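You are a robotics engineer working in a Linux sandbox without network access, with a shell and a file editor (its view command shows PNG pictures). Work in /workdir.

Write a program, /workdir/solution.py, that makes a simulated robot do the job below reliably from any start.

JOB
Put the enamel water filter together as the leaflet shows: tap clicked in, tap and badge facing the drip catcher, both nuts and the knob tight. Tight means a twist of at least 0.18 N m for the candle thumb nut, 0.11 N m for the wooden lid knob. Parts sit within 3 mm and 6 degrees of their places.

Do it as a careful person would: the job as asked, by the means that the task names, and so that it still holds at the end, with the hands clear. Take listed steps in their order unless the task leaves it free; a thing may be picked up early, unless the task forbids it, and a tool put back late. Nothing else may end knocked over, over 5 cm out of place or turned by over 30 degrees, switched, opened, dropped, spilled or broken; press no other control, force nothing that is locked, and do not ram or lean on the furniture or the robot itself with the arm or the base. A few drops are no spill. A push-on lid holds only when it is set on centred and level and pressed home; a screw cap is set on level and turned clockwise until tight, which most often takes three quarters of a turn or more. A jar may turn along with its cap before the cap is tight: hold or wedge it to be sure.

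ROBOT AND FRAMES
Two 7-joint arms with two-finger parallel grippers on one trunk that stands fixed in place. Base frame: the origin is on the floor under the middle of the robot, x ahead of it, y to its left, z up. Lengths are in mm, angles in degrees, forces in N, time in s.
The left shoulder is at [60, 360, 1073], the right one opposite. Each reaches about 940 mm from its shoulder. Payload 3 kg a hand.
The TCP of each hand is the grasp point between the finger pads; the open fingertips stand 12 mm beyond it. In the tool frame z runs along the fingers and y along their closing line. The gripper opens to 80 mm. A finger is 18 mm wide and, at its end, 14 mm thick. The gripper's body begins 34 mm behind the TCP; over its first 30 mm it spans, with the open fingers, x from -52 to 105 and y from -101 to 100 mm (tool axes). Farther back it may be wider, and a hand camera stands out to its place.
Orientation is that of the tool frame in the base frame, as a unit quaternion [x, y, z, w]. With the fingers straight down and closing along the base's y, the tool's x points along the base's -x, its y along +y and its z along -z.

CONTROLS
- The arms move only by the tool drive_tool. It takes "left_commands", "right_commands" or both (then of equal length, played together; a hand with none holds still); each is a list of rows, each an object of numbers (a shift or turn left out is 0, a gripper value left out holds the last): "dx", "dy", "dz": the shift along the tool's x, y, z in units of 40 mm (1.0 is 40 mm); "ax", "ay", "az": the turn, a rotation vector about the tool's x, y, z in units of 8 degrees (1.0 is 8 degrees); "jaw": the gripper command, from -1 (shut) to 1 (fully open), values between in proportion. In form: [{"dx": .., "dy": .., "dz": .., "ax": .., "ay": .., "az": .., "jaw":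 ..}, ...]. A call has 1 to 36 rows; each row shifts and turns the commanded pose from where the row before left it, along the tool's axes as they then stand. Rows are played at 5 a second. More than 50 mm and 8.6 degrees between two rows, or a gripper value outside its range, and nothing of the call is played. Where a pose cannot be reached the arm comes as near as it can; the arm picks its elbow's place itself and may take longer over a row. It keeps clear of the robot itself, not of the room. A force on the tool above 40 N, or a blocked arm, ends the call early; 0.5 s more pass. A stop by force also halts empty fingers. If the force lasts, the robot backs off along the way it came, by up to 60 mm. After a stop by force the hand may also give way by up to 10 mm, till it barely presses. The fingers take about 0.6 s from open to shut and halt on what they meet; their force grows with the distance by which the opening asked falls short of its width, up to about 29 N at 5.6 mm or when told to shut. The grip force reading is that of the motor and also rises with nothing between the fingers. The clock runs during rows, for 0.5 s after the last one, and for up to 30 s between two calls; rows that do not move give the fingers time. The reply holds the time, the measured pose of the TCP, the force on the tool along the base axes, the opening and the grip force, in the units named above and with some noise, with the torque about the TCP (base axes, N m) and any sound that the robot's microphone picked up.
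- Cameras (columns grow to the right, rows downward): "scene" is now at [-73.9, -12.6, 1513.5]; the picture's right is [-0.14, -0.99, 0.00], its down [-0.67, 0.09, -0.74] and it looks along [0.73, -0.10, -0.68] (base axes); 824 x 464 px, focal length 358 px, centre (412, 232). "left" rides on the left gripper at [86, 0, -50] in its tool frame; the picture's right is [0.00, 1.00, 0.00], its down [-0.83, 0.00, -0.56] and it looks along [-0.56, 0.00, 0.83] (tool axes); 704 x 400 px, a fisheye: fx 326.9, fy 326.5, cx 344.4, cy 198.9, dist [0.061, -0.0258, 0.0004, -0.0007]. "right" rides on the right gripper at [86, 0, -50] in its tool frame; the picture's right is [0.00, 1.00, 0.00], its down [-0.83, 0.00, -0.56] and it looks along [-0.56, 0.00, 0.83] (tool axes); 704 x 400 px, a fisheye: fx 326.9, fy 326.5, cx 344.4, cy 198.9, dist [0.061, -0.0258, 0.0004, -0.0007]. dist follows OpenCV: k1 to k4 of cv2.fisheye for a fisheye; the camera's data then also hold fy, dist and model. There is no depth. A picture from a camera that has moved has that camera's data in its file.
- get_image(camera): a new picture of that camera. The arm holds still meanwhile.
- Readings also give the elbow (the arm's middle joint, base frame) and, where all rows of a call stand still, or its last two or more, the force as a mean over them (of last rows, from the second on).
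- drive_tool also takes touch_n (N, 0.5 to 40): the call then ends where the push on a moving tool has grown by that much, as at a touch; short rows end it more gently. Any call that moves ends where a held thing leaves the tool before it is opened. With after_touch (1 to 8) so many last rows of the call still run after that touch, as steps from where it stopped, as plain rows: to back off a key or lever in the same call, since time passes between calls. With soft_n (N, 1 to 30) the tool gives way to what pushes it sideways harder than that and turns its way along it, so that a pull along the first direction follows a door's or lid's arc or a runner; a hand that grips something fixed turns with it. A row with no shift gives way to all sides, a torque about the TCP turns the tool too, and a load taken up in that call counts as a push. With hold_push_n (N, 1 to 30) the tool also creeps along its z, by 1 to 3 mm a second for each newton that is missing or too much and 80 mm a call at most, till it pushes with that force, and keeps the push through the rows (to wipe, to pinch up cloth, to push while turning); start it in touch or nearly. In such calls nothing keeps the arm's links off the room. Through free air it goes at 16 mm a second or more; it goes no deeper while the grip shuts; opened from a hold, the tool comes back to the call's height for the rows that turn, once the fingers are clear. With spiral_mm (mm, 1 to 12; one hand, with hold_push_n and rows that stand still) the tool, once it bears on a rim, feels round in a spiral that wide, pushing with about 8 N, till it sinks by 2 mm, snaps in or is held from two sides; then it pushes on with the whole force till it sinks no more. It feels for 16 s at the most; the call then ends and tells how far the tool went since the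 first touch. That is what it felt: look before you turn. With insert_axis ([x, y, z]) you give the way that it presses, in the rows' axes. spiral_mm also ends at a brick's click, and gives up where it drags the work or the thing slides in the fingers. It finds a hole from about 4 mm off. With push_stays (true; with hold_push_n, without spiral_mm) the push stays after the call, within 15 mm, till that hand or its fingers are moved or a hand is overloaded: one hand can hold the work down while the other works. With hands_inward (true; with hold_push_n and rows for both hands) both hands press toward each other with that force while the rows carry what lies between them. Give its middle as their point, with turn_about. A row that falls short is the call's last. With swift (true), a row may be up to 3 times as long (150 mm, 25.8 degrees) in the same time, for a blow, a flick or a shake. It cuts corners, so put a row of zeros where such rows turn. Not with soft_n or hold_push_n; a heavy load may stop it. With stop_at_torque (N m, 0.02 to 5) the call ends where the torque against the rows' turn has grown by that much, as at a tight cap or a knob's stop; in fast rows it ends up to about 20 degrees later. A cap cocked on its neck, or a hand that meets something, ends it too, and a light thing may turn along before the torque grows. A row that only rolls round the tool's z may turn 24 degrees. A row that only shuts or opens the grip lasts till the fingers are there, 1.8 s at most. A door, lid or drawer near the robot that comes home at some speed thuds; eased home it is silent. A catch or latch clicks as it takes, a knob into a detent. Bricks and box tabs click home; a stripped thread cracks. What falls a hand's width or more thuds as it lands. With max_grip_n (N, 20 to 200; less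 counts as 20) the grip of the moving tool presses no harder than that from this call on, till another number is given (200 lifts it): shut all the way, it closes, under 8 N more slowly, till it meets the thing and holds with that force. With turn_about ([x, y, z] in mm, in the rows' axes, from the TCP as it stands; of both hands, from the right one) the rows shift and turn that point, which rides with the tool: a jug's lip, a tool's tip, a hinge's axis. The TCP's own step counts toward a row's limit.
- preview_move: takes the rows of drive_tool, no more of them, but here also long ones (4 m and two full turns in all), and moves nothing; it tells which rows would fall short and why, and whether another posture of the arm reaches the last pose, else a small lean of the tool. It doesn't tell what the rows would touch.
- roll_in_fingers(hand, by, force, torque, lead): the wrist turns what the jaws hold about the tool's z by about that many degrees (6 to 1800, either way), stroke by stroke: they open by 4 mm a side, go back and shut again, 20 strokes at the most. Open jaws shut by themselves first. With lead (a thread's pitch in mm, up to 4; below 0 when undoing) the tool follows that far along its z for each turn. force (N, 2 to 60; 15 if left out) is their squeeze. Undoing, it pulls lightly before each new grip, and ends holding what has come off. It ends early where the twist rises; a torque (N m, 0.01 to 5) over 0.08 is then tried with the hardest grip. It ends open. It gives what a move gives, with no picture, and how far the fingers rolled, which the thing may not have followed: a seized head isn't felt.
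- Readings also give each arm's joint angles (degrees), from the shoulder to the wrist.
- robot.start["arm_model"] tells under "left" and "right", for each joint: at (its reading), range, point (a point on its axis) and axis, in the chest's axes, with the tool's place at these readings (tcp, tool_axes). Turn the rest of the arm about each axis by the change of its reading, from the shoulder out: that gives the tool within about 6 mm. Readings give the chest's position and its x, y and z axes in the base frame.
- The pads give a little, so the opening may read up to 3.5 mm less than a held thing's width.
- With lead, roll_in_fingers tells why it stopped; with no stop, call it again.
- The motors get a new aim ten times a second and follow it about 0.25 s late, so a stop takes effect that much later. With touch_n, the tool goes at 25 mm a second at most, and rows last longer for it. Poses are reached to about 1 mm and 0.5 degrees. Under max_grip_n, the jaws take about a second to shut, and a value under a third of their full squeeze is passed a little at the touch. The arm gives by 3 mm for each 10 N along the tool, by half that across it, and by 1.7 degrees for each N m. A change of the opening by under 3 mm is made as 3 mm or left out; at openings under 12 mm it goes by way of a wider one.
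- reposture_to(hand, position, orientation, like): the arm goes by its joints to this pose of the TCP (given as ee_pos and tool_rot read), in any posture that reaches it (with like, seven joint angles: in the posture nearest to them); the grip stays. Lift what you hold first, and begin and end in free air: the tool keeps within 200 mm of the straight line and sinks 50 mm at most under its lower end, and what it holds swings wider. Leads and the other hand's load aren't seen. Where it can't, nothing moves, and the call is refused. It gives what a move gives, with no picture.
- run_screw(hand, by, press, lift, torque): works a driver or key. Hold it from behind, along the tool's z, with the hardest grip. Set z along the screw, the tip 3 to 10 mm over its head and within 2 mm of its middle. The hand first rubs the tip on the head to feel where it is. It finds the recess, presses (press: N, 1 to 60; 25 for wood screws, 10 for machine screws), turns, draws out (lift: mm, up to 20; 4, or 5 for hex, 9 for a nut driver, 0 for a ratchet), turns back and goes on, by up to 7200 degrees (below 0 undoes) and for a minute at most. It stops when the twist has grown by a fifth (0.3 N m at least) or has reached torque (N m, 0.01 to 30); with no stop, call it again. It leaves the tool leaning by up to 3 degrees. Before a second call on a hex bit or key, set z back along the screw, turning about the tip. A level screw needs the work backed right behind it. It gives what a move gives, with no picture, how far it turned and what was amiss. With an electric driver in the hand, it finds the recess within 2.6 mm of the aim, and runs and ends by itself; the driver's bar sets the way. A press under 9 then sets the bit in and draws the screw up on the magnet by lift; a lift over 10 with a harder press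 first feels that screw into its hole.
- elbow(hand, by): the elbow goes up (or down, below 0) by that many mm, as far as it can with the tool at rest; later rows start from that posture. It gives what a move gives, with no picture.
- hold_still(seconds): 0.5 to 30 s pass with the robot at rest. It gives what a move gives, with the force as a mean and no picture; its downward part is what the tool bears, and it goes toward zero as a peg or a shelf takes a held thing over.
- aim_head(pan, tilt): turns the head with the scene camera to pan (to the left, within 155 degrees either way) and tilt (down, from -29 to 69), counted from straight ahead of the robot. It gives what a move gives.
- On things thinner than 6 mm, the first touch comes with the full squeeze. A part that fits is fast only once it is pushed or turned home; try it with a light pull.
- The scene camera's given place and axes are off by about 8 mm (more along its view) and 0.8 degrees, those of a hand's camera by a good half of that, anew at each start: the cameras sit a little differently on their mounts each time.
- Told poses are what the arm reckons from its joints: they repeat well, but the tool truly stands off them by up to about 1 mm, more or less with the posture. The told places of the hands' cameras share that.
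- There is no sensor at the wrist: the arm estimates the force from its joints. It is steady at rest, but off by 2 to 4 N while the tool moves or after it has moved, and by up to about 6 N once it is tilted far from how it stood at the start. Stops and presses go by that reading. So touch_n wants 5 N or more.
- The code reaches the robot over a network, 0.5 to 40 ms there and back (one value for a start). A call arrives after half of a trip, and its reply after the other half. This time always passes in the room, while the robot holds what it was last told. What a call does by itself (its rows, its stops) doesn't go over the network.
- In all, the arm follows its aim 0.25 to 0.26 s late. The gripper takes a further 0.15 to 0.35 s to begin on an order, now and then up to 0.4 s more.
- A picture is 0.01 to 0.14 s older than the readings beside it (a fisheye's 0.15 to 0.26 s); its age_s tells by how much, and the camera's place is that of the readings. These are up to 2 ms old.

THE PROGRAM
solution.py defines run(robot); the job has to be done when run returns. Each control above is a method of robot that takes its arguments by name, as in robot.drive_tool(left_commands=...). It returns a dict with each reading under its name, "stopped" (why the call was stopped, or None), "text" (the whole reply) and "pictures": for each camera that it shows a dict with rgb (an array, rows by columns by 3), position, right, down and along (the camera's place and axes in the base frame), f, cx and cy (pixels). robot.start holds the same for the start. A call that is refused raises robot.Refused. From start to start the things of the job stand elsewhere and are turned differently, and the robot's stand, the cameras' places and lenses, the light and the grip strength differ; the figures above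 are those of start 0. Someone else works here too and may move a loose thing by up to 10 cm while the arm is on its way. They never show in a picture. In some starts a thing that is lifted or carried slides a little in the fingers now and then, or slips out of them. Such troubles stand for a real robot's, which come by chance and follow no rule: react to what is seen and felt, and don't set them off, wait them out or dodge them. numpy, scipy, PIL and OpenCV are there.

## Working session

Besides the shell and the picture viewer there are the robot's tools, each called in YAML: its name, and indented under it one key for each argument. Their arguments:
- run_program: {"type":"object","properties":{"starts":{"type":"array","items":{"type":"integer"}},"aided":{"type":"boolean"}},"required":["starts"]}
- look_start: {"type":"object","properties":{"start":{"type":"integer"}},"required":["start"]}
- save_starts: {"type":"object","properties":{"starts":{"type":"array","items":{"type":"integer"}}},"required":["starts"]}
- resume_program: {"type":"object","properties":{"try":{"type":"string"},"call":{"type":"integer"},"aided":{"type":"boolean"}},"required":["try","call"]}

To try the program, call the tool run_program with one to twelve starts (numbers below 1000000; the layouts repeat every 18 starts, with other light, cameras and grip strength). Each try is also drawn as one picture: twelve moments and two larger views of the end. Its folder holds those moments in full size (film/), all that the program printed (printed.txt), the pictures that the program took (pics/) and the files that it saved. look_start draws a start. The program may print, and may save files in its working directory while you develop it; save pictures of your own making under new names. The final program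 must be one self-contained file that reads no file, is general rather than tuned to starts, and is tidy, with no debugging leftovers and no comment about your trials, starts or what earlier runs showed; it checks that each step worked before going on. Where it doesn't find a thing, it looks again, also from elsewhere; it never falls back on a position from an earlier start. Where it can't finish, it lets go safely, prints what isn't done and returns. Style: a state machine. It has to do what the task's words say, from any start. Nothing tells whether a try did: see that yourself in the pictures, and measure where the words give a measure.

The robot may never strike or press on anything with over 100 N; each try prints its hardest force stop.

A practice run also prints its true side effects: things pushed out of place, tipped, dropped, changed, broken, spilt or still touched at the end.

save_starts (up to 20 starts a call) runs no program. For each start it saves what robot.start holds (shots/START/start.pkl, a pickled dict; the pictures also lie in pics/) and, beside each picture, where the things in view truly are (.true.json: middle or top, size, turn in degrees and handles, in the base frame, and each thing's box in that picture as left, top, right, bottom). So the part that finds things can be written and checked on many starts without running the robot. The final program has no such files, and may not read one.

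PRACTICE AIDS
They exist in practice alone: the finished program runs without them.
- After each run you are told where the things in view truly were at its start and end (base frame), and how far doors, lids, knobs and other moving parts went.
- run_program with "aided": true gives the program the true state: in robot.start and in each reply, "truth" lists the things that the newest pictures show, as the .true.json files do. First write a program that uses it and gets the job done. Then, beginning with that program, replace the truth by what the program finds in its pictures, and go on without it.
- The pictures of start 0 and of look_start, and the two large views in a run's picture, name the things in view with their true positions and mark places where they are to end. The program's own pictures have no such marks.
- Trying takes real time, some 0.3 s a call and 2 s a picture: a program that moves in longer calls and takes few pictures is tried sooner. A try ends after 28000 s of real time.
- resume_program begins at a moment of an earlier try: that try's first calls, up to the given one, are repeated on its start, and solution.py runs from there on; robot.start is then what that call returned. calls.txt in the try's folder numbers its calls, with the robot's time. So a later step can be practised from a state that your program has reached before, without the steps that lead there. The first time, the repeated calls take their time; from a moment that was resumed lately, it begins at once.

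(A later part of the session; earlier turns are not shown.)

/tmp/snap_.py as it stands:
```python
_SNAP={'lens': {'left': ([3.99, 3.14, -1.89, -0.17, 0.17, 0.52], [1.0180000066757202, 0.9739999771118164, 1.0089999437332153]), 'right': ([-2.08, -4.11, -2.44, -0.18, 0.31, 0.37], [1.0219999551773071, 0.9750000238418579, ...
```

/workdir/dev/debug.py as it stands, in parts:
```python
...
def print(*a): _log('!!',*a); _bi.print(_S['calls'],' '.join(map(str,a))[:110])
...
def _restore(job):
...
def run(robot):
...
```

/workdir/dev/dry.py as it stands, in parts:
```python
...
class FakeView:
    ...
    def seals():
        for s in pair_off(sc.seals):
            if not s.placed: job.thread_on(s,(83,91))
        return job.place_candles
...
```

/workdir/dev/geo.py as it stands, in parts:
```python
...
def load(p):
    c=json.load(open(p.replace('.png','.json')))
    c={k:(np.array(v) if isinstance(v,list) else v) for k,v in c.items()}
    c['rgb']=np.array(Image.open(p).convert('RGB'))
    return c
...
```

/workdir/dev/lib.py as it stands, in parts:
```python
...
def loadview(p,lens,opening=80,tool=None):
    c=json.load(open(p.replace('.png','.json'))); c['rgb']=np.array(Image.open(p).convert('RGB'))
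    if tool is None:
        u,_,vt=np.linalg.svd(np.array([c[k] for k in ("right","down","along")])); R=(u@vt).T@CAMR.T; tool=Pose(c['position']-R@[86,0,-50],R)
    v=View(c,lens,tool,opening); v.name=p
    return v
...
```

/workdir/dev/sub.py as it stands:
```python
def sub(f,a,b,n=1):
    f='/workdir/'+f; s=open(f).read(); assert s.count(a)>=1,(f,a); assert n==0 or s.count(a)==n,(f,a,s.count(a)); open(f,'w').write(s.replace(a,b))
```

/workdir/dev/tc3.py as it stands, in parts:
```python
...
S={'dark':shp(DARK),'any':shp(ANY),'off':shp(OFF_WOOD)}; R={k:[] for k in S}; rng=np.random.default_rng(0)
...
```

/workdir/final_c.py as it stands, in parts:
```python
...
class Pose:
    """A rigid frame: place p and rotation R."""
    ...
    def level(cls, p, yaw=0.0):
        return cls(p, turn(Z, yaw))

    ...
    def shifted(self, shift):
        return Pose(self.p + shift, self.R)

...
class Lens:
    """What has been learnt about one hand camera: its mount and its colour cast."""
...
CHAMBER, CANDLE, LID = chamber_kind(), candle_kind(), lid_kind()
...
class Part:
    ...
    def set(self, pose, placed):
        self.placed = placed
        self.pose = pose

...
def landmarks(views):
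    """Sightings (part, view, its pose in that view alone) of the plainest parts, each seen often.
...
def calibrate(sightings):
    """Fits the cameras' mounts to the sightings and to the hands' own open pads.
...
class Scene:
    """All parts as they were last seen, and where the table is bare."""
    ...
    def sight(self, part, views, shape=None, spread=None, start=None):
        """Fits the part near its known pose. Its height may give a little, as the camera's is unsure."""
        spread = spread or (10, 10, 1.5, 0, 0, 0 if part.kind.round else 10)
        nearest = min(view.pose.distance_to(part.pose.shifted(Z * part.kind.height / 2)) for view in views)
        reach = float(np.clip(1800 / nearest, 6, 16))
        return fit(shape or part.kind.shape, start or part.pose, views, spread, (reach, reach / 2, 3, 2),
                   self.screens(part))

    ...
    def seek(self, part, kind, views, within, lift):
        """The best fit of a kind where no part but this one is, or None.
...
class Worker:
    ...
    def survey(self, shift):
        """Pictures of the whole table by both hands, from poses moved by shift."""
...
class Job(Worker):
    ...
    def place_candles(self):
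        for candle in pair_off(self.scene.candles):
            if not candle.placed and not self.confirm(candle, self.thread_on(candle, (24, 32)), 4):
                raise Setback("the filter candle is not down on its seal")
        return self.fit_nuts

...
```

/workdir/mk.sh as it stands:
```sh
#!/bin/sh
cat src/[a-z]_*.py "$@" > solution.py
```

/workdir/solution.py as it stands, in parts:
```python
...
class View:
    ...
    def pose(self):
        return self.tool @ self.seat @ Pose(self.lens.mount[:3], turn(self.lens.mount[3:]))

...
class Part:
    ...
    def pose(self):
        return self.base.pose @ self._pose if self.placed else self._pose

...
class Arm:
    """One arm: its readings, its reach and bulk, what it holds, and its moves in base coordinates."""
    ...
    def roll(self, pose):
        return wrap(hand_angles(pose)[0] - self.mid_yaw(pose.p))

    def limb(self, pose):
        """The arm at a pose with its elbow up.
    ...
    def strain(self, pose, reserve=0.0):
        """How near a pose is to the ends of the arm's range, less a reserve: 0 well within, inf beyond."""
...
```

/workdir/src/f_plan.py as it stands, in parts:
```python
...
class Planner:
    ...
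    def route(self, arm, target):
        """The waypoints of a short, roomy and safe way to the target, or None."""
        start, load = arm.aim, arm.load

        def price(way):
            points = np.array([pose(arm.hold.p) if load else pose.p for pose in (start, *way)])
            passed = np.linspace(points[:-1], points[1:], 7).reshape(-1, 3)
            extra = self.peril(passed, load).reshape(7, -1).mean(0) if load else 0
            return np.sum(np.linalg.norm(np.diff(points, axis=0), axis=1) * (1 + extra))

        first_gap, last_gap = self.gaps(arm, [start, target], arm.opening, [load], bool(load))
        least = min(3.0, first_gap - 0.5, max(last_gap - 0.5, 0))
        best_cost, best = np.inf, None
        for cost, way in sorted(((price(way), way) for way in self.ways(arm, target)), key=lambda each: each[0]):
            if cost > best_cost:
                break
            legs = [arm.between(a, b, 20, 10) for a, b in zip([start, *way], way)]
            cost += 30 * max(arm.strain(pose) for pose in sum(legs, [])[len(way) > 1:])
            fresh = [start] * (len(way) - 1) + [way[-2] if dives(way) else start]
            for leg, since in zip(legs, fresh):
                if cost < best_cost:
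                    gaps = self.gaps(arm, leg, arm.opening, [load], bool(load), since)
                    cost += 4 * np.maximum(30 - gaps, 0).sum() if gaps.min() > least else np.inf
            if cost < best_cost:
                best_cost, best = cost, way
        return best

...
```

View /workdir/runs/085_start5007/film.png

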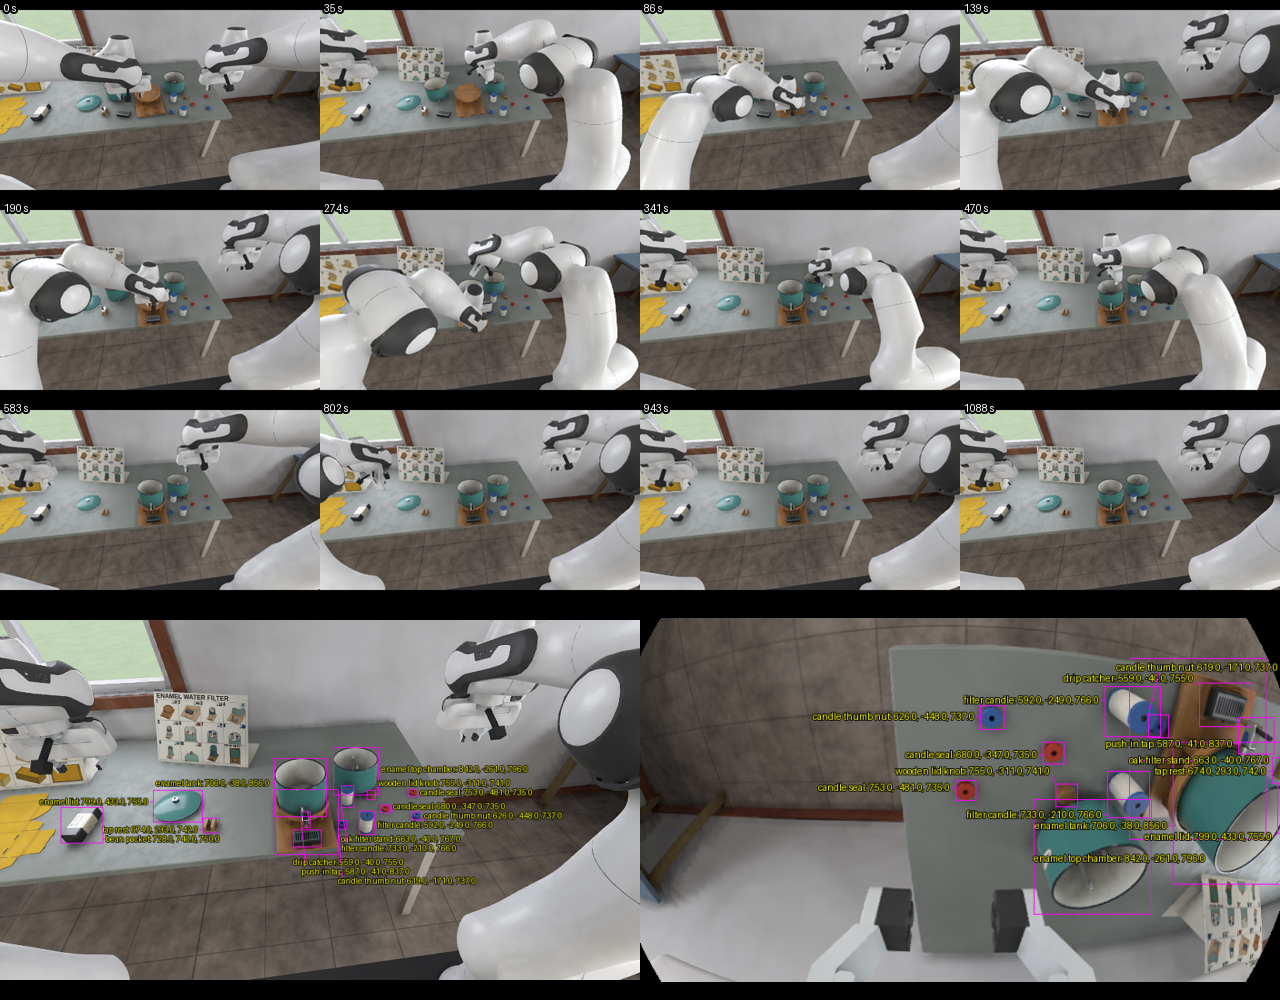

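```bash
cd /workdir && python3 - <<'E'
import pickle,glob,numpy as np
import solution as S
class R: pass
rows=[]
for f in sorted(glob.glob('shots/*/start.pkl')):
    st=pickle.load(open(f,'rb')); r=R(); r.start=st
    out=[f.split('/')[1]]
    for side in('left','right'):
        a=S.Arm(r,side); s,fo,b=a.limb(a.pose)
        out.append('%s %s str %.0f bend %.0f roll %.0f strain %.1f'%(side[0],a.pose.p.round(),s,b,a.roll(a.pose),a.strain(a.pose)))
    print(*out)
E
cat runs/085_start5004/printed.txt; ls runs/085_start5004 runs/085_start5004/pics | head -30
```

```text
0 l [ 569.   22. 1010.] str 542 bend 69 roll 79 strain 0.0 r [ 416. -346. 1068.] str 335 bend 75 roll -47 strain inf
1 l [ 530.  235. 1080.] str 452 bend 74 roll 60 strain 0.0 r [ 582. -246. 1039.] str 478 bend 68 roll -57 strain 0.0
10 l [ 687.  115. 1000.] str 600 bend 73 roll 66 strain 0.0 r [ 557. -394. 1015.] str 436 bend 64 roll -41 strain 0.5
11 l [ 656.  207. 1077.] str 568 bend 78 roll 59 strain 0.0 r [ 459. -302. 1090.] str 387 bend 76 roll -53 strain 2.1
12 l [ 512.  199. 1078.] str 445 bend 73 roll 64 strain 0.2 r [ 465. -240. 1008.] str 363 bend 62 roll -61 strain 2.9
13 l [480.  66. 996.] str 444 bend 62 roll 80 strain 0.2 r [ 542. -324. 1017.] str 423 bend 64 roll -49 strain 0.9
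14 l [ 536.  188. 1093.] str 476 bend 76 roll 65 strain 0.0 r [ 508. -279. 1065.] str 418 bend 71 roll -55 strain 1.1
15 l [ 622.  234. 1036.] str 517 bend 70 roll 58 strain 0.0 r [ 533. -257. 1040.] str 433 bend 68 roll -57 strain 0.6
16 l [ 669.  143. 1077.] str 597 bend 80 roll 65 strain 0.0 r [ 484. -299. 1079.] str 402 bend 74 roll -53 strain 1.6
17 l [ 523.  197. 1024.] str 433 bend 65 roll 64 strain 0.6 r [ 600. -304. 1048.] str 490 bend 70 roll -51 strain 0.0
2 l [ 596.  258. 1009.] str 479 bend 65 roll 56 strain 0.0 r [ 476. -270. 1025.] str 373 bend 65 roll -57 strain 2.6
3 l [ 534.  156. 1087.] str 482 bend 75 roll 68 strain 0.0 r [ 542. -403. 1007.] str 421 bend 63 roll -40 strain 1.0
4 l [ 571.    4. 1069.] str 572 bend 77 roll 80 strain 0.0 r [ 543. -433. 1026.] str 431 bend 65 roll -36 strain 0.6
5 l [ 525.  228. 1004.] str 419 bend 62 roll 61 strain 1.0 r [ 529. -192. 1024.] str 439 bend 65 roll -65 strain 0.4
5004 l [ 559.  -10. 1060.] str 567 bend 76 roll 81 strain 0.0 r [ 365. -364. 1043.] str 280 bend 74 roll -44 strain inf
6 l [ 582.  185. 1080.] str 510 bend 75 roll 64 strain 0.0 r [ 526. -248. 1015.] str 419 bend 64 roll -59 strain 1.0
7 l [612. 193. 989.] str 504 bend 64 roll 62 strain 0.0 r [ 563. -373. 1042.] str 451 bend 68 roll -43 strain 0.0
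8 l [ 523.  122. 1081.] str 482 bend 74 roll 72 strain 0.0 r [ 502. -230. 1081.] str 429 bend 73 roll -61 strain 0.7
9 l [ 639.  200. 1005.] str 531 bend 67 roll 60 strain 0.0 r [ 524. -280. 1058.] str 428 bend 70 roll -55 strain 0.7
take_stock: there is no free way for the right hand
take_stock: there is no free way for the right hand
take_stock: there is no free way for the right hand
take_stock: there is no free way for the right hand
take_stock: there is no free way for the right hand
take_stock: there is no free way for the right hand
Not done: tank, top chamber, lid, filter candle, filter candle, lid knob, thumb nut, thumb nut, candle seal, candle seal, drip catcher, tap
runs/085_start5004:
calls.txt
film
film.png
pics
printed.txt
solution.py

runs/085_start5004/pics:
000_left.json
000_left.png
000_right.json
000_right.png
000_scene.json
000_scene.png
```

```bash
cd /workdir && cat res.sh dev/snap.py; cat dev/lib.py; awk '$2>300 && $2<480' runs/085_start5007/calls.txt | awk '{printf "%s:%s:%s ",$1,$2,substr($4,1,5)}'
```

```text
#!/bin/sh
# res.sh run call placed [experiment]
cd /workdir; python3 dev/snap.py $1 $2 $3 > /tmp/snap_.py; ./mk.sh dev/debug.py /tmp/snap_.py $4
# snap.py run call  -> code that restores the job's state from the truth seen up to that call
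import sys,glob,pickle,numpy as np
d=glob.glob('/workdir/runs/%s*'%sys.argv[1])[0]; lens={}; T={}
with open(d+'/views.pkl','rb') as f:
    while True:
        try: m=pickle.load(f)
        except EOFError: break
        if m['call']>int(sys.argv[2]): break
        lens[m['side']]=(m['mount'].round(2).tolist(),m['gains'].round(3).tolist()); busy=m['side']
        by={}
        for t in m['truth']: by.setdefault(t['name'],[]).append((list(t['centre']),t.get('yaw',0)))
        for n,L in by.items():
            old=T.get(n,[]); two=n in('candle seal','filter candle','candle thumb nut')
            if not two or len(L)==2 or not old: T[n]=L
            elif len(old)==1: T[n]=L+[o for o in old if np.linalg.norm(np.subtract(o[0],L[0][0]))>20]
            else:
                k=int(np.argmin([np.linalg.norm(np.subtract(o[0],L[0][0])) for o in old])); old[k]=L[0]
print('_SNAP=%r'%dict(lens=lens,T=T,busy=busy,placed=sys.argv[3].split(',') if len(sys.argv)>3 else []))
import glob,json,os,sys,pickle
for f in sorted(glob.glob('/workdir/src/[a-f]_*.py')): exec(compile(open(f).read(),f,'exec'))
from PIL import Image
CAMR=np.array([[0,1,0],[-0.8274,0,-0.5616],[-0.5616,0,0.8274]]).T
def loadview(p,lens,opening=80,tool=None):
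    c=json.load(open(p.replace('.png','.json'))); c['rgb']=np.array(Image.open(p).convert('RGB'))
    if tool is None:
        u,_,vt=np.linalg.svd(np.array([c[k] for k in ("right","down","along")])); R=(u@vt).T@CAMR.T; tool=Pose(c['position']-R@[86,0,-50],R)
    v=View(c,lens,tool,opening); v.name=p
    return v
def draw(v,items,sc=3,crop=True,pad=25,screens=()):
    im=cv2.resize(v.rgb.astype(np.uint8),None,fx=sc,fy=sc,interpolation=cv2.INTER_CUBIC); allp=[]
    for shape,pose in items:
        pts,_,_=shape.contour(pose.inverse()(v.pose.p)); pts=pose(pts); pts=pts[v.sees(pts,screens)]
        if not len(pts): continue
        px=v.project(pts); allp.append(px)
        for p in px: cv2.circle(im,tuple(np.round(((p+.5)*sc-.5)*16).astype(int)),18,(255,255,0),-1,cv2.LINE_AA,4)
    if crop and allp:
        a=np.vstack(allp); lo=np.maximum(a.min(0)-pad,0).astype(int)*sc; hi=(a.max(0)+pad).astype(int)*sc
        im=im[lo[1]:hi[1],lo[0]:hi[0]]
    return im[::-1,::-1]
def sheet(ims,out='/workdir/pics/o.png',W=2000):
    x=y=h=0;pos=[]
    for c in ims:
        if x+c.shape[1]>W and x: x=0;y+=h+4;h=0
        pos.append((x,y));x+=c.shape[1]+4;h=max(h,c.shape[0])
    S=np.zeros((y+h,max(p[0]+c.shape[1] for p,c in zip(pos,ims)),3),np.uint8)
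    for p,c in zip(pos,ims):S[p[1]:p[1]+c.shape[0],p[0]:p[0]+c.shape[1]]=c
    Image.fromarray(S).save(out)
np.set_printoptions(suppress=True,precision=2,linewidth=170)
def views(run):
    """{call: View} of a debug run"""
    d=glob.glob('/workdir/runs/%s*'%run)[0]; out={}; M=[]
    with open(d+'/views.pkl','rb') as f:
        while True:
            try: M.append(pickle.load(f))
            except EOFError: break
    P=[p for p in sorted(glob.glob(d+'/pics/*.png'),key=lambda p:int(os.path.basename(p).split('_')[0])) if '/000_' not in p and 'scene' not in p]
    assert len(P)==len(M),(len(P),len(M))
    class L(dict):
        def __missing__(s,c):
            k=[m['call'] for m in M].index(c); m=M[k]; lens=Lens(); lens.mount,lens.gains=m['mount'],m['gains']
            v=loadview(P[k],lens,m['opening'],Pose(m['p'],m['R'])); v.side=m['side']; v.truth=m['truth']; s[c]=v; return v
    out=L(); out.calls=[m['call'] for m in M]; return out
def tpose(v,name,kind,k=0):
    t=[t for t in v.truth if t['name'].startswith(name)][k]
    return Pose.level(np.array(t['centre'])-Z*(42 if kind is TAP else kind.height/2),t['yaw']+90)
175:300.6:drive 176:301.7:drive 177:302.9:drive 178:304.0:drive 179:305.1:drive 180:306.2:drive 181:307.4:drive 182:308.3:drive 183:309.2:drive 184:310.1:drive 185:311.6:drive 186:313.8:drive 187:315.1:drive 188:317.4:drive 189:320.5:drive 190:321.9:drive 191:323.2:repos 192:324.2:hold_ 193:324.2:get_i 194:325.7:drive 195:329.0:drive 196:332.9:drive 197:333.9:hold_ 198:333.9:get_i 199:334.9:drive 200:340.9:drive 201:341.9:hold_ 202:341.9:get_i 203:342.9:drive 204:343.8:drive 205:344.8:drive 206:345.7:drive 207:347.2:drive 208:349.5:drive 209:350.5:hold_ 210:350.5:get_i 211:352.4:drive 212:354.2:drive 213:357.9:drive 214:358.9:drive 215:359.9:hold_ 216:359.9:get_i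 217:362.4:drive 218:363.7:repos 219:364.7:hold_ 220:364.7:get_i 221:369.0:drive 222:370.0:repos 223:371.0:hold_ 224:371.0:get_i 225:373.6:drive 226:374.6:hold_ 227:374.6:get_i 228:376.7:drive 229:379.0:drive 230:380.7:drive 231:381.7:hold_ 232:381.7:get_i 233:384.3:drive 234:385.3:hold_ 235:385.3:get_i 236:389.7:drive 237:390.9:repos 238:391.9:hold_ 239:391.9:get_i 240:394.4:drive 241:395.5:hold_ 242:395.5:get_i 243:398.4:drive 244:400.5:drive 245:401.6:drive 246:402.6:hold_ 247:402.7:get_i 248:405.2:drive 249:406.2:hold_ 250:406.2:get_i 251:410.6:drive 252:411.6:repos 253:412.6:hold_ 254:412.6:get_i 255:415.2:drive 256:416.2:hold_ 257:416.2:get_i 258:417.4:drive 259:419.9:drive 260:421.0:drive 261:422.1:hold_ 262:422.1:get_i 263:424.6:drive 264:425.8:repos 265:426.8:hold_ 266:426.8:get_i 267:431.2:drive 268:432.2:hold_ 269:432.2:get_i 270:434.8:drive 271:435.8:hold_ 272:435.8:get_i 273:438.9:drive 274:440.8:drive 275:441.9:drive 276:443.0:hold_ 277:443.0:get_i 278:445.5:drive 279:446.6:hold_ 280:446.6:get_i 281:450.9:drive 282:452.2:repos 283:453.2:hold_ 284:453.2:get_i 285:455.8:drive 286:456.8:hold_ 287:456.8:get_i 288:457.9:drive 289:459.9:drive 290:461.1:drive 291:462.2:hold_ 292:462.2:get_i 293:464.7:drive 294:465.8:hold_ 295:465.8:get_i 296:470.1:drive 297:471.3:repos 298:472.3:hold_ 299:472.3:get_i 300:474.9:drive 301:475.9:hold_ 302:475.9:get_i 303:478.8:drive 
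```

```bash
cd /workdir && cat src/b_view.py | sed -n 1,317p
```

```text
# ---------------------------------------------------------------- pictures

CAMERA_ON_TOOL = np.array([86.0, 0.0, -50.0])
CELL = 3.0
GRID = np.stack(np.meshgrid(np.arange(470, 1050, CELL), np.arange(-780, 780, CELL), TABLE, indexing="ij"), -1)[:, :, 0]
DARK, LIGHT, RED, BLUE, TEAL, WOOD, OFF_WOOD, PALE, ANY = range(9)
CHANNELS = np.array([[-.33, -.33, -.33], [.33, .33, .33], [1, -.5, -.5], [-.7, -.3, 1],
                     [-1, .6, .4], [1, 0, -1], [-1, 0, 1], [1, 0, 0], [0, 0, 0]], np.float32)
HUES = {RED: (2, 15, 0.45), WOOD: (25, 14, 0.3), BLUE: (225, 22, 0.35), TEAL: (178, 22, 0.18)}


class Lens:
    """What has been learnt about one hand camera: its mount and its colour cast."""

    def __init__(self):
        self.mount = np.zeros(6)
        self.gains = np.ones(3, np.float32)


class View:
    """One picture of a hand camera, with the tool's pose and opening at that moment."""

    def __init__(self, picture, lens, tool, opening):
        self.rgb = np.asarray(picture["rgb"], np.float32)
        self.lens, self.tool, self.opening = lens, tool, opening
        u, _, vt = np.linalg.svd(np.array([picture[k] for k in ("right", "down", "along")], float))
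        self.seat = Pose(CAMERA_ON_TOOL, tool.R.T @ (u @ vt).T)
        self.focal = np.array([picture["f"], picture.get("fy", picture["f"])], float)
        self.centre = np.array([picture["cx"], picture["cy"]], float)
        self.dist = np.array(picture["dist"], float)
        self.size = np.array(self.rgb.shape[1::-1])

    def masks(self):
        """How much each pixel looks like each colour, from 0 to 1; the fingers look like none."""
        hsv = cv2.cvtColor(cv2.GaussianBlur(self.rgb * self.lens.gains, (0, 0), 0.8), cv2.COLOR_RGB2HSV)
        hue, saturation, value = cv2.split(hsv)
        masks = {colour: np.clip((width - np.abs(wrap(hue - middle))) / 4, 0, 1) * (value > 25)
                 * np.clip((saturation - least) / 0.1, 0, 1)
                 for colour, (middle, width, least) in HUES.items()}
        around = cv2.morphologyEx(value, cv2.MORPH_CLOSE, np.ones((25, 25), np.uint8))
        dark = np.clip((0.82 - value / (around + 1)) / 0.25, 0, 1) * (saturation < 0.45)
        masks[DARK] = cv2.morphologyEx(dark, cv2.MORPH_CLOSE, np.ones((7, 7), np.uint8))
        masks[PALE] = (cv2.blur(saturation, (5, 5)) < 0.085) & (value > 40)
        coarse = np.stack(np.meshgrid(*[np.arange(1.5, side, 4) for side in self.size]), -1)
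        seen = cv2.resize(self.sees(self.pose.p + 500 * self.rays(coarse)).astype(np.uint8), self.size)
        return {colour: (mask * seen).astype(np.float32) for colour, mask in masks.items()}

    def overhead(self, colour, height):
        """A colour's mask as seen from straight above, on a level plane over the table."""
        return self.sample(self.masks[colour], self.project(GRID + Z * height))

    def share(self, colour, points):
        """The share of the points that look like a colour."""
        return self.sample(self.masks[colour], self.project(points)).mean()

    def balance(self):
        """Sets the lens's gains so that the table comes out grey."""
        patch = np.stack(np.meshgrid(np.arange(560, 950, 8), np.arange(-400, 600, 8), TABLE), -1)[:, :, 0]
        colours = self.sample(self.rgb, self.project(patch))[self.sees(patch)]
        table = np.median(colours[np.ptp(colours, axis=1) < 0.25 * colours.max(1)], 0)
        self.lens.gains = (table.mean() / table).astype(np.float32)

    @property
    def pose(self):
        return self.tool @ self.seat @ Pose(self.lens.mount[:3], turn(self.lens.mount[3:]))

    def _stretch(self, angle):
        k, a = self.dist, angle * angle
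        return 1 + a * (k[0] + a * (k[1] + a * (k[2] + a * k[3])))

    def project(self, points):
        q = self.pose.inverse()(points)
        r = np.maximum(np.hypot(q[..., 0], q[..., 1]), 1e-9)
        angle = np.minimum(np.arctan2(r, q[..., 2]), 1.5)
        return self.centre + self.focal * q[..., :2] * (angle * self._stretch(angle) / r)[..., None]

    def rays(self, pixels):
        xy = (np.asarray(pixels, float) - self.centre) / self.focal
        r = angle = np.linalg.norm(xy, axis=-1)
        for _ in range(8):
            angle = r / self._stretch(angle)
        local = np.concatenate([unit(xy) * np.sin(angle)[..., None], np.cos(angle)[..., None]], -1)
        return local @ self.pose.R.T

    def on_plane(self, pixels, z):
        rays, eye = self.rays(pixels), self.pose.p
        return eye + rays * ((z - eye[2]) / np.minimum(rays[..., 2], -1e-3))[..., None]

    def sample(self, image, pixels):
        grid = np.asarray(pixels, np.float32)
        rows = grid.reshape(-1, grid.shape[-2], 2)
        out = cv2.remap(image, rows, None, cv2.INTER_LINEAR, borderMode=cv2.BORDER_REPLICATE)
        return out.reshape(grid.shape[:-1] + image.shape[2:])

    def sees(self, points, screens=()):
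        """Which points are in the picture, behind no finger and no cup (foot, radius, height)."""
        points = np.asarray(points, float)
        pixels, eye = self.project(points), self.pose.p
        seen = np.all((pixels > 3) & (pixels < self.size - 4), -1)
        seen &= np.linalg.norm((pixels - self.centre) / self.focal, axis=-1) < 1.08
        to_tool = self.tool.inverse()
        start, span = to_tool(eye), (points - eye) @ self.tool.R
        span = np.where(np.abs(span) < 1e-9, 1e-9, span)
        half = self.opening / 2
        for side in (1, -1):
            for low, high in (([-10.5, half - 1.5, -9], [10.5, half + 17, 13.5]),
                              ([-13, half + 3, -36], [13, half + 30, -5]), ([-20, 0, -90], [20, 103, -33])):
                ends = (np.array([low, high]) * [1, side, 1] - start) / span[..., None, :]
                enter, leave = ends.min(-2).max(-1), ends.max(-2).min(-1)
                seen &= ~((enter < leave) & (enter < 1) & (leave > 0))
        span = points - eye
        rise = np.where(np.abs(span[..., 2]) < 1e-9, 1e-9, span[..., 2])
        for foot, radius, height in screens:
            off = eye - foot
            a, b = dot(span[..., :2], span[..., :2]) + 1e-9, span[..., :2] @ off[:2]
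            root = b * b - a * (off[:2] @ off[:2] - radius ** 2)
            near, far = ((-b + s * np.sqrt(np.maximum(root, 0))) / a for s in (-1, 1))
            floor = -off[2] / rise
            hidden = (near < floor) & (floor < far) & (0 < floor) & (floor < 0.99)
            for share in (near, far):
                hidden |= (np.abs(off[2] + share * rise - height / 2) < height / 2) & (0 < share) & (share < 0.99)
            seen &= ~(hidden & (root > 0))
        return seen


# ---------------------------------------------------------------- edge models

class Shape:
    """The edges of a part in its own frame.

    An outline lies between two faces and counts where just one of them shows. A mark
    lies on one face. The named colour channel is higher inside the edge than outside.
    cups (foot, radius, height) are the part's upright round walls, which hide what is behind them.
    """

    def __init__(self, *cups):
        self.rows, self.cups = np.zeros((0, 15)), cups

    def screens(self, pose):
        return [(pose(foot), radius, height) for foot, radius, height in self.cups]

    def _add(self, points, tangents, first, second, fillet, channel, outline):
        vectors = np.broadcast_arrays(points, unit(tangents), first, second)
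        numbers = np.tile([fillet, channel, outline], (len(points), 1))
        self.rows = np.vstack([self.rows, np.hstack(vectors + (numbers,))])
        return self

    @staticmethod
    def _circle(radius, z, count):
        out = heading(np.arange(count) * 360.0 / count)
        return out * radius + Z * z, np.cross(Z, out), out

    def rim(self, radius, z, up, channel, fillet=0.0, count=48):
        """Outline of a cylinder's upper (up=1) or lower (up=-1) end."""
        points, tangents, out = self._circle(radius - fillet, z - up * fillet, count)
        return self._add(points, tangents, up * Z, out, fillet, channel, True)

    def ring(self, radius, z, outward, channel, fillet=0.0, count=48):
        """A circle seen from above; its outside is outward (1) or inward (-1)."""
        points, tangents, out = self._circle(radius, z, count)
        return self._add(points, tangents, Z, outward * out, fillet, channel, False)

    @staticmethod
    def _line(a, b, step):
        a, b = np.array(a, float), np.array(b, float)
        count = max(2, round(np.linalg.norm(b - a) / step))
        return a + np.outer((np.arange(count) + 0.5) / count, b - a), b - a

    def rod(self, a, b, radius, channel, step=3.0):
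        """Both flanks of a round bar."""
        points, tangent = self._line(a, b, step)
        for side in (1, -1):
            self._add(points, side * tangent, 0 * Z, 0 * Z, radius, channel, False)
        return self

    def mark(self, a, b, face, outward, channel, step=3.0):
        return self._add(*self._line(a, b, step), face, outward, 0.0, channel, False)

    def loop(self, points, faces, channel):
        """A closed mark through points that run anticlockwise as seen from the faces' side."""
        tangents = np.roll(points, -1, 0) - np.roll(points, 1, 0)
        return self._add(points, tangents, faces, unit(np.cross(tangents, faces)), 0.0, channel, False)

    def box(self, low, high, channel, fillet=0.0, step=4.0, skip=()):
        """Outline of a box, without the edges of the faces in skip, given as (axis, side)."""
        ends = np.array([np.add(low, fillet), np.subtract(high, fillet)])
        for along, sides in itertools.product(range(3), itertools.product((0, 1), repeat=2)):
            faces = list(zip([k for k in range(3) if k != along], sides))
            if any(face in skip for face in faces):
                continue
            a, b = ends.copy()
            for axis, side in faces:
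                a[axis] = b[axis] = ends[side, axis]
            normals = [np.eye(3)[axis] * (2 * side - 1) for axis, side in faces]
            self._add(*self._line(a, b, step), *normals, fillet, channel, True)
        return self

    def join(self, other, pose=Pose([0, 0, 0])):
        rows = other.rows.copy()
        rows[:, :12] = (rows[:, :12].reshape(-1, 3) @ pose.R.T).reshape(-1, 12)
        rows[:, :3] += pose.p
        self.rows = np.vstack([self.rows, rows])
        return self

    def contour(self, eye):
        """Points, outward normals and channels of the edges as seen from eye (own frame)."""
        points, tangents, first, second = (self.rows[:, k:k + 3] for k in (0, 3, 6, 9))
        fillet, channel, outline = self.rows[:, 12], self.rows[:, 13], self.rows[:, 14] > 0
        sight = unit(eye - points)
        a, b = dot(first, sight), dot(second, sight)
        shown = np.where(outline, a * b < 0, (a > 0.12) | ~first.any(1))
        normals = unit(np.cross(tangents, sight))
        hint = np.where(outline[:, None], first + second, second)
        normals *= np.where(dot(normals, hint) < 0, -1, 1)[:, None]
        across = np.cross(tangents, normals)
        lean = fillet / np.maximum(np.abs(dot(across, eye - points)), fillet + 1e-6)
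        across *= np.sign(dot(across, sight))[:, None]
        touch = normals * np.sqrt(1 - lean ** 2)[:, None] + across * lean[:, None]
        points = points + touch * fillet[:, None]
        return points[shown], normals[shown], channel[shown].astype(int)


class Match:
    """The edges of a shape found in one view, each within reach pixels of its model point.

    Where the shape is nearer than the fingers, pixels count as they would at the fingers.
    """

    def __init__(self, shape, pose, view, reach, screens=()):
        points, normals, channel = shape.contour(pose.inverse()(view.pose.p))
        if pose is not view.tool:
            seen = view.sees(pose(points), [*screens, *shape.screens(pose)])
            points, normals, channel = points[seen], normals[seen], channel[seen]
        self.view, self.expected = view, len(points)
        self.points, self.pixels, self.normals = np.zeros((0, 3)), np.zeros((0, 2)), np.zeros((0, 2))
        if not self.expected:
            return
        pixels = view.project(pose(points))
        along = np.cross(normals @ pose.R.T, unit(pose(points) - view.pose.p))
        tangent = unit(view.project(pose(points) + 0.1 * along) - pixels)
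        outward = tangent[:, ::-1] * [1, -1]
        outward *= np.sign(dot(outward, view.project(pose(points + 0.1 * normals)) - pixels))[:, None]
        outward *= np.maximum(100 / np.linalg.norm(pose(points) - view.pose.p, axis=1), 1)[:, None]
        steps = np.arange(-reach - 2.0, reach + 2.1, 0.5)
        line = pixels[:, None] + steps[None, :, None] * outward[:, None]
        strips = [view.sample(view.rgb, line + s * tangent[:, None]) for s in (-1, 0, 1)]
        colours = np.mean(strips, 0) * view.lens.gains
        fall = -2 * ndimage.gaussian_filter1d(colours, 1.4, axis=1, order=1, mode="nearest")
        strength = np.where((channel == ANY)[:, None], np.linalg.norm(fall, axis=2) / 1.7,
                            dot(fall, CHANNELS[channel][:, None]))
        score = strength * np.exp(-0.5 * (steps / (reach + 1.0)) ** 2)
        peaks = (strength >= np.roll(strength, 1, 1)) & (strength >= np.roll(strength, -1, 1))
        score[~peaks | (np.abs(steps) > reach)] = 0
        best, each = np.clip(score.argmax(1), 1, len(steps) - 2), np.arange(len(points))
        before, peak, after = (strength[each, best + k] for k in (-1, 0, 1))
        offset = steps[best] + 0.25 * (before - after) / np.minimum(before - 2 * peak + after, -1e-6)
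        found = (score.max(1) > 0) & (peak > 1.5 + 0.012 * colours.mean((1, 2)))
        self.points, self.normals = points[found], (outward / dot(outward, outward)[:, None])[found]
        self.pixels = (pixels + offset[:, None] * outward)[found]

    def errors(self, pose):
        return dot(self.view.project(pose(self.points)) - self.pixels, self.normals)

    def slopes(self, pose, about):
        """How the errors change as the shape is nudged: shifted, and turned about a point."""
        points = pose(self.points)
        pixels = self.view.project(points[:, None] + 0.01 * np.vstack([np.zeros(3), np.eye(3)]))
        shift = dot(pixels[:, 1:] - pixels[:, :1], self.normals[:, None]) / 0.01
        return np.hstack([shift, np.radians(np.cross(points - about, shift))])


class Fit:
    """A fitted pose; support is the share of the expected edge points that lie on an edge."""

    def __init__(self, pose, matches):
        self.pose = pose
        self.expected = sum(m.expected for m in matches)
        self.hits = sum(int(np.sum(np.abs(m.errors(pose)) < 1.2)) for m in matches)
        self.support = self.hits / max(self.expected, 1)
        self.merit = self.hits - 0.5 * self.expected

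    @property
    def good(self):
        return self.support > 0.6 and self.hits >= 12


def robust_step(slopes, errors, scale, values, spread):
    """One Gauss-Newton step that makes little of errors beyond scale."""
    weighted = slopes / (1 + (errors / scale) ** 2)[:, None]
    prior = 1 / np.asarray(spread, float) ** 2
    return -np.linalg.solve(weighted.T @ slopes + np.diag(prior), weighted.T @ errors + prior * values)


SLIDE = (50, 50, 0, 0, 0, 0)
SLIDE_TURN = (50, 50, 0, 0, 0, 50)


def fit(shape, pose, views, spread=SLIDE, reaches=(10, 5, 2.5, 2), screens=(), frame=None):
    """Moves pose until the shape's edges lie on those of the views.

    spread tells how far each shift (mm) and turn (degrees) in frame is likely to go; 0 holds it.
    """
    frame = frame or Pose(pose.p)
    free, step, matches = np.flatnonzero(spread), np.zeros(6), []
    for reach in reaches:
        matches = [Match(shape, pose.nudged(step, frame), view, reach, screens) for view in views]
        if sum(len(m.points) for m in matches) < 6:
            break
        for scale in (reach, reach / 2, reach / 4):
            moved = pose.nudged(step, frame)
            slopes = np.vstack([m.slopes(moved, frame(step[:3])) for m in matches])
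            slopes = (slopes.reshape(-1, 3) @ frame.R).reshape(-1, 6)[:, free]
            errors = np.concatenate([m.errors(moved) for m in matches])
            step[free] += robust_step(slopes, errors, scale, step[free], np.array(spread)[free])
    return Fit(pose.nudged(step, frame), matches)
```

```bash
cd /workdir && python3 - <<'E'
import sys
sys.path.insert(0,'/workdir/dev')
from sub import sub
sub('src/f_plan.py','''        """The waypoints of a short, roomy and safe way to the target, or None."""''','''        """The waypoints of a short, roomy and safe way to the target, or None.

        A way may begin beyond the arm's usual range, which it then enters as soon as it can.
        """''')
sub('src/f_plan.py','''            cost += 30 * max(arm.strain(pose) for pose in sum(legs, [])[len(way) > 1:])
''','''            strains = [arm.strain(pose) for pose in sum(legs, [start])]
            within = list(itertools.dropwhile(np.isinf, strains))
            cost += 30 * max(within, default=np.inf) + 200 * (len(strains) - len(within))
''')
E
cat > dev/x19.py <<'E'
def _state(job,T,placed):
    global _SNAP
    views=job.survey([0,0,0])
    for _ in range(2): calibrate(landmarks(views))
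    _SNAP=dict(lens={a.side:(a.lens.mount.tolist(),a.lens.gains.tolist()) for a in job.arms},T=T,busy='right',placed=placed)
    _bi.print(_SNAP['lens'])
    _restore(job); del _SNAP
def experiment(job):
    T={'oak filter stand':[([663,-40,767],-90)],'drip catcher':[([559,-40,755],90)],'enamel tank':[([706,-38,856],-89)],'enamel top chamber':[([842,-261,790],-1)],
    'candle seal':[([680,-347,735],0),([753,-481,735],0)],'filter candle':[([733,-210,766],0),([592,-249,766],0)],'enamel lid':[([799,433,755],0)],'push-in tap':[([587,-41,837],-89)],
    'candle thumb nut':[([619,-171,737],0),([626,-448,737],0)],'wooden lid knob':[([755,-311,741],0)],'tap rest':[([674,293,742],-95)]}
    _state(job,T,['-tap'])
    job.scene.chamber.source=Pose.level([886,-240,730],89); job.scene.chamber.pose=job.scene.chamber.pose.shifted([-20,10,0])
    job.place_candles=lambda:None; job.place_candles.__name__='x'
    job.place_seals=job.place_candles
    job.give_up=lambda:None
    job.recover=lambda:None
    job.run()
E
./mk.sh dev/debug.py dev/x19.py
```

```text
(no output)
```

resume_program:
  try: "085_start5007"
  call: 213
  aided: true

```text
start 5007: the program ran to its end; ended at 501 s after 102 calls; force stops 0; side effects: none; picture: runs/087_start5007/film.png
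truly, at the start (base frame, mm): oak filter stand middle [749.0, -21.0, 767.0], turned -86.0 degrees; drip catcher middle [644.0, 161.0, 741.0], turned -108.0 degrees; enamel tank middle [867.0, 218.0, 790.0], turned -79.0 degrees; enamel top chamber middle [886.0, -240.0, 790.0], turned -1.0 degrees; candle seal middle [680.0, -347.0, 735.0], turned 58.0 degrees; filter candle middle [733.0, -210.0, 766.0], turned -129.0 degrees; candle seal middle [753.0, -481.0, 735.0], turned 164.0 degrees; filter candle middle [592.0, -249.0, 766.0], turned 36.0 degrees; enamel lid middle [799.0, 433.0, 755.0], turned 178.0 degrees; push-in tap middle [682.0, 292.0, 772.0], turned -95.0 degrees; candle thumb nut middle [619.0, -171.0, 737.0], turned -117.0 degrees; candle thumb nut middle [626.0, -448.0, 737.0], turned 77.0 degrees; wooden lid knob middle [755.0, -311.0, 741.0], turned 12.0 degrees; tap rest middle [674.0, 293.0, 742.0], turned -95.0 degrees
truly, at the end (base frame, mm): oak filter stand middle [663.0, -40.0, 767.0], turned -90.0 degrees; drip catcher middle [559.0, -40.0, 755.0], turned 90.0 degrees; enamel tank middle [706.0, -38.0, 856.0], turned -89.0 degrees; enamel top chamber middle [706.0, -37.0, 966.0], turned -88.0 degrees; candle seal middle [680.0, -347.0, 735.0], turned 58.0 degrees; filter candle middle [733.0, -210.0, 766.0], turned -129.0 degrees; candle seal middle [753.0, -481.0, 735.0], turned 164.0 degrees; filter candle middle [592.0, -249.0, 766.0], turned 36.0 degrees; enamel lid middle [799.0, 433.0, 755.0], turned 178.0 degrees; push-in tap middle [587.0, -41.0, 837.0], turned -89.0 degrees; candle thumb nut middle [619.0, -171.0, 737.0], turned -117.0 degrees; candle thumb nut middle [626.0, -448.0, 737.0], turned 77.0 degrees; wooden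 lid knob middle [754.0, -312.0, 741.0], turned 11.0 degrees; tap rest middle [674.0, 293.0, 742.0], turned -95.0 degrees; bean packet middle [728.0, 740.0, 750.0], turned -6.0 degrees
{'left': ([0.3441284364538346, -1.3169560627062744, 5.959464631921949, -0.20526590868900482, 0.14816133890387506, 0.41995560817291666], [0.9959204792976379, 0.9869028329849243, 1.0176740884780884]), 'right': ([0.20331879877536946, -0.8172607695637921, -6.599400219688862, -0.1422848556797974, -0.17723053351888332, -0.7635097465607106], [0.9974941611289978, 0.9771803021430969, 1.0265514850616455])}
```

```bash
cd /workdir && cut -c1-200 runs/087_start5007/log.txt; python3 - <<'E'
import sys
sys.path.insert(0,'dev')
from lib import *
V=views('087')
for c in V.calls[8:11]+V.calls[16:19]: print(c,[ (t['centre'],t['yaw'],t['tilt']) for t in V[c].truth if 'chamber' in t['name']])
E
```

```text
  30  397 == take_stock
  60  442     search top chamber True  7 [ 839.1 -262.8  737.1] tilt 4.1 err [0.7 0.5 1. ] yaw 0.1 tilt 4
  60  442   stock missing []
  67  450     see stand 249/278 [662.6 -39.3 731.4]  err [-0.4  0.7  1.4] yaw 0.4
  67  450     see tank 129/142 [705.2 -37.9 797.5]  err [-0.8  0.1  1.5] yaw 0.4
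  67  450     turn tank True 1.3 34/54 err [-0.8  0.1  0. ] yaw 0.3
  67  450 == stand_up
  67  450 == place_stand
  67  450 == place_catcher
  67  450 == place_tank
  67  450 == fit_tap
  67  450 == place_chamber
  67  450   plan top chamber 0.7 right [ 785. -317.  843.] yaw 134 lean 4 -> [ 644.   19. 1006.] yaw 47 lean 0
  72  458     see top chamber 86/98 [ 839.3 -262.5  737.2] tilt 4.1 err [1.1 0.3 1. ] yaw 0.1 tilt 4
  82  473     hold top chamber True 107/118 [ 0.3 -0.2 -0.4] [-0.3  0.3  0.2] err [0.6 0.9 2. ] yaw 0.9 tilt 5
  82  473    route 785,-317,877 785,-317,1044 644,19,1044 644,19,1029
  85  480     hold top chamber True 109/126 [-0.1  0.3 -0.7] [-0.5  0.3  0.5] err [-0.9  0.6  2.7] yaw 0.5
  85  480     see tank 30/33 [705.7 -37.8 796.4]  err [-0.3  0.2  0.4] yaw 0.3
  89  483     hold top chamber True 111/127 [ 0.2  0.2 -0.6] [-0.6  0.4  0.3] err [-0.6  0.4  1.5] yaw 0.2
  89  483     see tank 28/32 [705.6 -37.9 796.3]  err [-0.4  0.1  0.3] yaw 0.3
  94  493    lowered to 1.5 above [ 644.2   19.6 1007.2] F [-1.2 -1.4 -2.9] open 4.2
 102  501     see top chamber 77/82 [705.5 -36.8 907.7] tilt 0.1 err [-0.5  0.2  1.7] yaw -0.1
 102  501    confirm top chamber True
 102  501     yaw top chamber True 2.0 err [-0.5  0.2  0. ] yaw -0.0
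 102  501 end; cpu 12 s
35 [([842.0, -261.0, 796.0], -1.0, 4)]
38 [([842.0, -261.0, 796.0], -1.0, 4)]
42 [([842.0, -261.0, 796.0], -1.0, 4)]
64 [([842.0, -261.0, 796.0], -1.0, 4)]
67 [([842.0, -261.0, 796.0], -1.0, 4)]
72 [([842.0, -261.0, 796.0], -1.0, 4)]
```

```bash
cd /workdir && ls runs/085_start5007/pics/*.png | sed 's/.*\///' | sort -n | sed -n 40,75p | tr '\n' ' '; cat > dev/t111.py <<'E'
from lib import *
M={'left': ([0.344, -1.317, 5.959, -0.205, 0.148, 0.420], [0.9959, 0.9869, 1.0177]), 'right': ([0.203, -0.817, -6.599, -0.142, -0.177, -0.7635], [0.9975, 0.977, 1.0266])}
L={}
for s in M: L[s]=Lens(); L[s].mount=np.array(M[s][0]); L[s].gains=np.array(M[s][1],np.float32)
P=sorted(glob.glob('/workdir/runs/085_start5007/pics/*.png'),key=lambda p:int(os.path.basename(p).split('_')[0]))
P=[p for p in P if '/000_' not in p]
calls=[int(l.split()[0]) for l in open('/workdir/runs/085_start5007/calls.txt') if 'get_image' in l]
V={c:p for c,p in zip(calls,P)}
def view(c,o=80): return loadview(V[c],L['left' if 'left' in V[c] else 'right'],o)
def scene():
    sc=Scene()
    for p,c in ((sc.stand,[663,-40,0]),(sc.seals[0],[680,-347,0]),(sc.seals[1],[753,-481,0]),(sc.candles[0],[733,-210,0]),(sc.candles[1],[592,-249,0]),(sc.lid,[799,433,0]),(sc.nuts[0],[619,-171,0]),(sc.nuts[1],[626,-448,0]),(sc.knob,[755,-311,0]),(sc.rest,[674,293,0])): p.pose=Pose.level([c[0],c[1],730],c[2])
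    for p in (sc.catcher,sc.tank,sc.tap): p.set(p.goal,True)
    return sc
if __name__=='__main__':
  print([(c,view(c).tool.p.round().tolist()) for c in calls if 190<c<330])
  vs=[view(c) for c in calls if 213<c<=243]
  for off in ([0,0,0],[-8,-5,0],[5,5,0],[10,5,0],[-20,10,0]):
    sc=scene(); ch=sc.chamber; ch.source=ch.pose=Pose.level(np.array([842,-261,730])+off,89)
    f=sc.sight(ch,vs); print(off,'follow',f.good,f.hits,f.expected,f.pose.p)
    for lift in (0,7,14):
        f=sc.seek(ch,CHAMBER,vs,np.inf,lift); print('   ',lift,f and (f.hits,f.expected,f.pose.p,f.pose.tilt))
E
cd dev; python3 t111.py
```

```text
251_left.png 255_left.png 258_left.png 264_right.png 267_right.png 271_right.png 274_right.png 280_left.png 283_left.png 287_left.png 290_left.png 296_right.png 300_right.png 303_right.png 306_right.png 311_left.png 315_left.png 319_left.png 322_left.png 327_right.png 330_right.png 335_right.png 338_right.png 342_right.png 345_right.png 350_right.png 355_right.png 358_right.png 364_left.png 367_left.png 371_left.png 374_left.png 380_right.png 384_right.png 388_right.png 391_right.png [(193, [594.0, -41.0, 1007.0]), (198, [814.0, -282.0, 906.0]), (202, [815.0, -280.0, 830.0]), (210, [815.0, -280.0, 865.0]), (216, [580.0, 499.0, 1090.0]), (220, [700.0, 480.0, 981.0]), (224, [699.0, 118.0, 982.0]), (227, [600.0, 198.0, 1091.0]), (232, [580.0, -500.0, 1090.0]), (235, [701.0, -480.0, 980.0]), (239, [700.0, -119.0, 980.0]), (242, [600.0, -200.0, 1089.0]), (247, [540.0, 429.0, 1120.0]), (250, [660.0, 409.0, 1010.0]), (254, [661.0, 49.0, 1010.0]), (257, [560.0, 129.0, 1120.0]), (262, [541.0, -569.0, 1120.0]), (266, [661.0, -549.0, 1010.0]), (269, [660.0, -189.0, 1009.0]), (272, [560.0, -270.0, 1119.0]), (277, [610.0, 558.0, 1071.0]), (280, [730.0, 539.0, 961.0]),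 (284, [731.0, 179.0, 960.0]), (287, [630.0, 258.0, 1070.0]), (292, [610.0, -439.0, 1070.0]), (295, [731.0, -419.0, 959.0]), (299, [731.0, -58.0, 959.0]), (302, [631.0, -140.0, 1070.0]), (306, [596.0, -41.0, 975.0]), (309, [514.0, -41.0, 932.0]), (314, [802.0, -300.0, 908.0]), (318, [802.0, -300.0, 978.0]), (321, [802.0, -300.0, 1048.0]), (327, [580.0, 499.0, 1090.0])]
[0, 0, 0] follow False 236 526 [ 843.91 -260.59  735.06]
    0 None
    7 (467, 510, array([ 839.77, -262.69,  737.03]), np.float64(3.9476799642100215))
    14 (467, 510, array([ 839.77, -262.69,  737.04]), np.float64(3.9469935832390903))
[-8, -5, 0] follow False 242 529 [ 842.49 -261.63  735.75]
    0 None
    7 (467, 510, array([ 839.77, -262.69,  737.03]), np.float64(3.9476799642100215))
    14 (467, 510, array([ 839.77, -262.69,  737.04]), np.float64(3.9469935832390903))
[5, 5, 0] follow False 227 528 [ 845.71 -259.72  734.13]
    0 None
    7 (467, 510, array([ 839.77, -262.69,  737.03]), np.float64(3.9476799642100215))
    14 (467, 510, array([ 839.77, -262.69,  737.04]), np.float64(3.9469935832390903))
[10, 5, 0] follow False 219 530 [ 847.02 -259.58  733.91]
    0 None
    7 (467, 510, array([ 839.77, -262.69,  737.03]), np.float64(3.9476799642100215))
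    14 (467, 510, array([ 839.77, -262.69,  737.04]), np.float64(3.9469935832390903))
[-20, 10, 0] follow False 54 531 [ 822.71 -250.71  732.12]
    0 None
    7 (467, 510, array([ 839.77, -262.69,  737.03]), np.float64(3.9476799642100215))
    14 (467, 510, array([ 839.77, -262.69,  737.04]), np.float64(3.9469935832390903))
```

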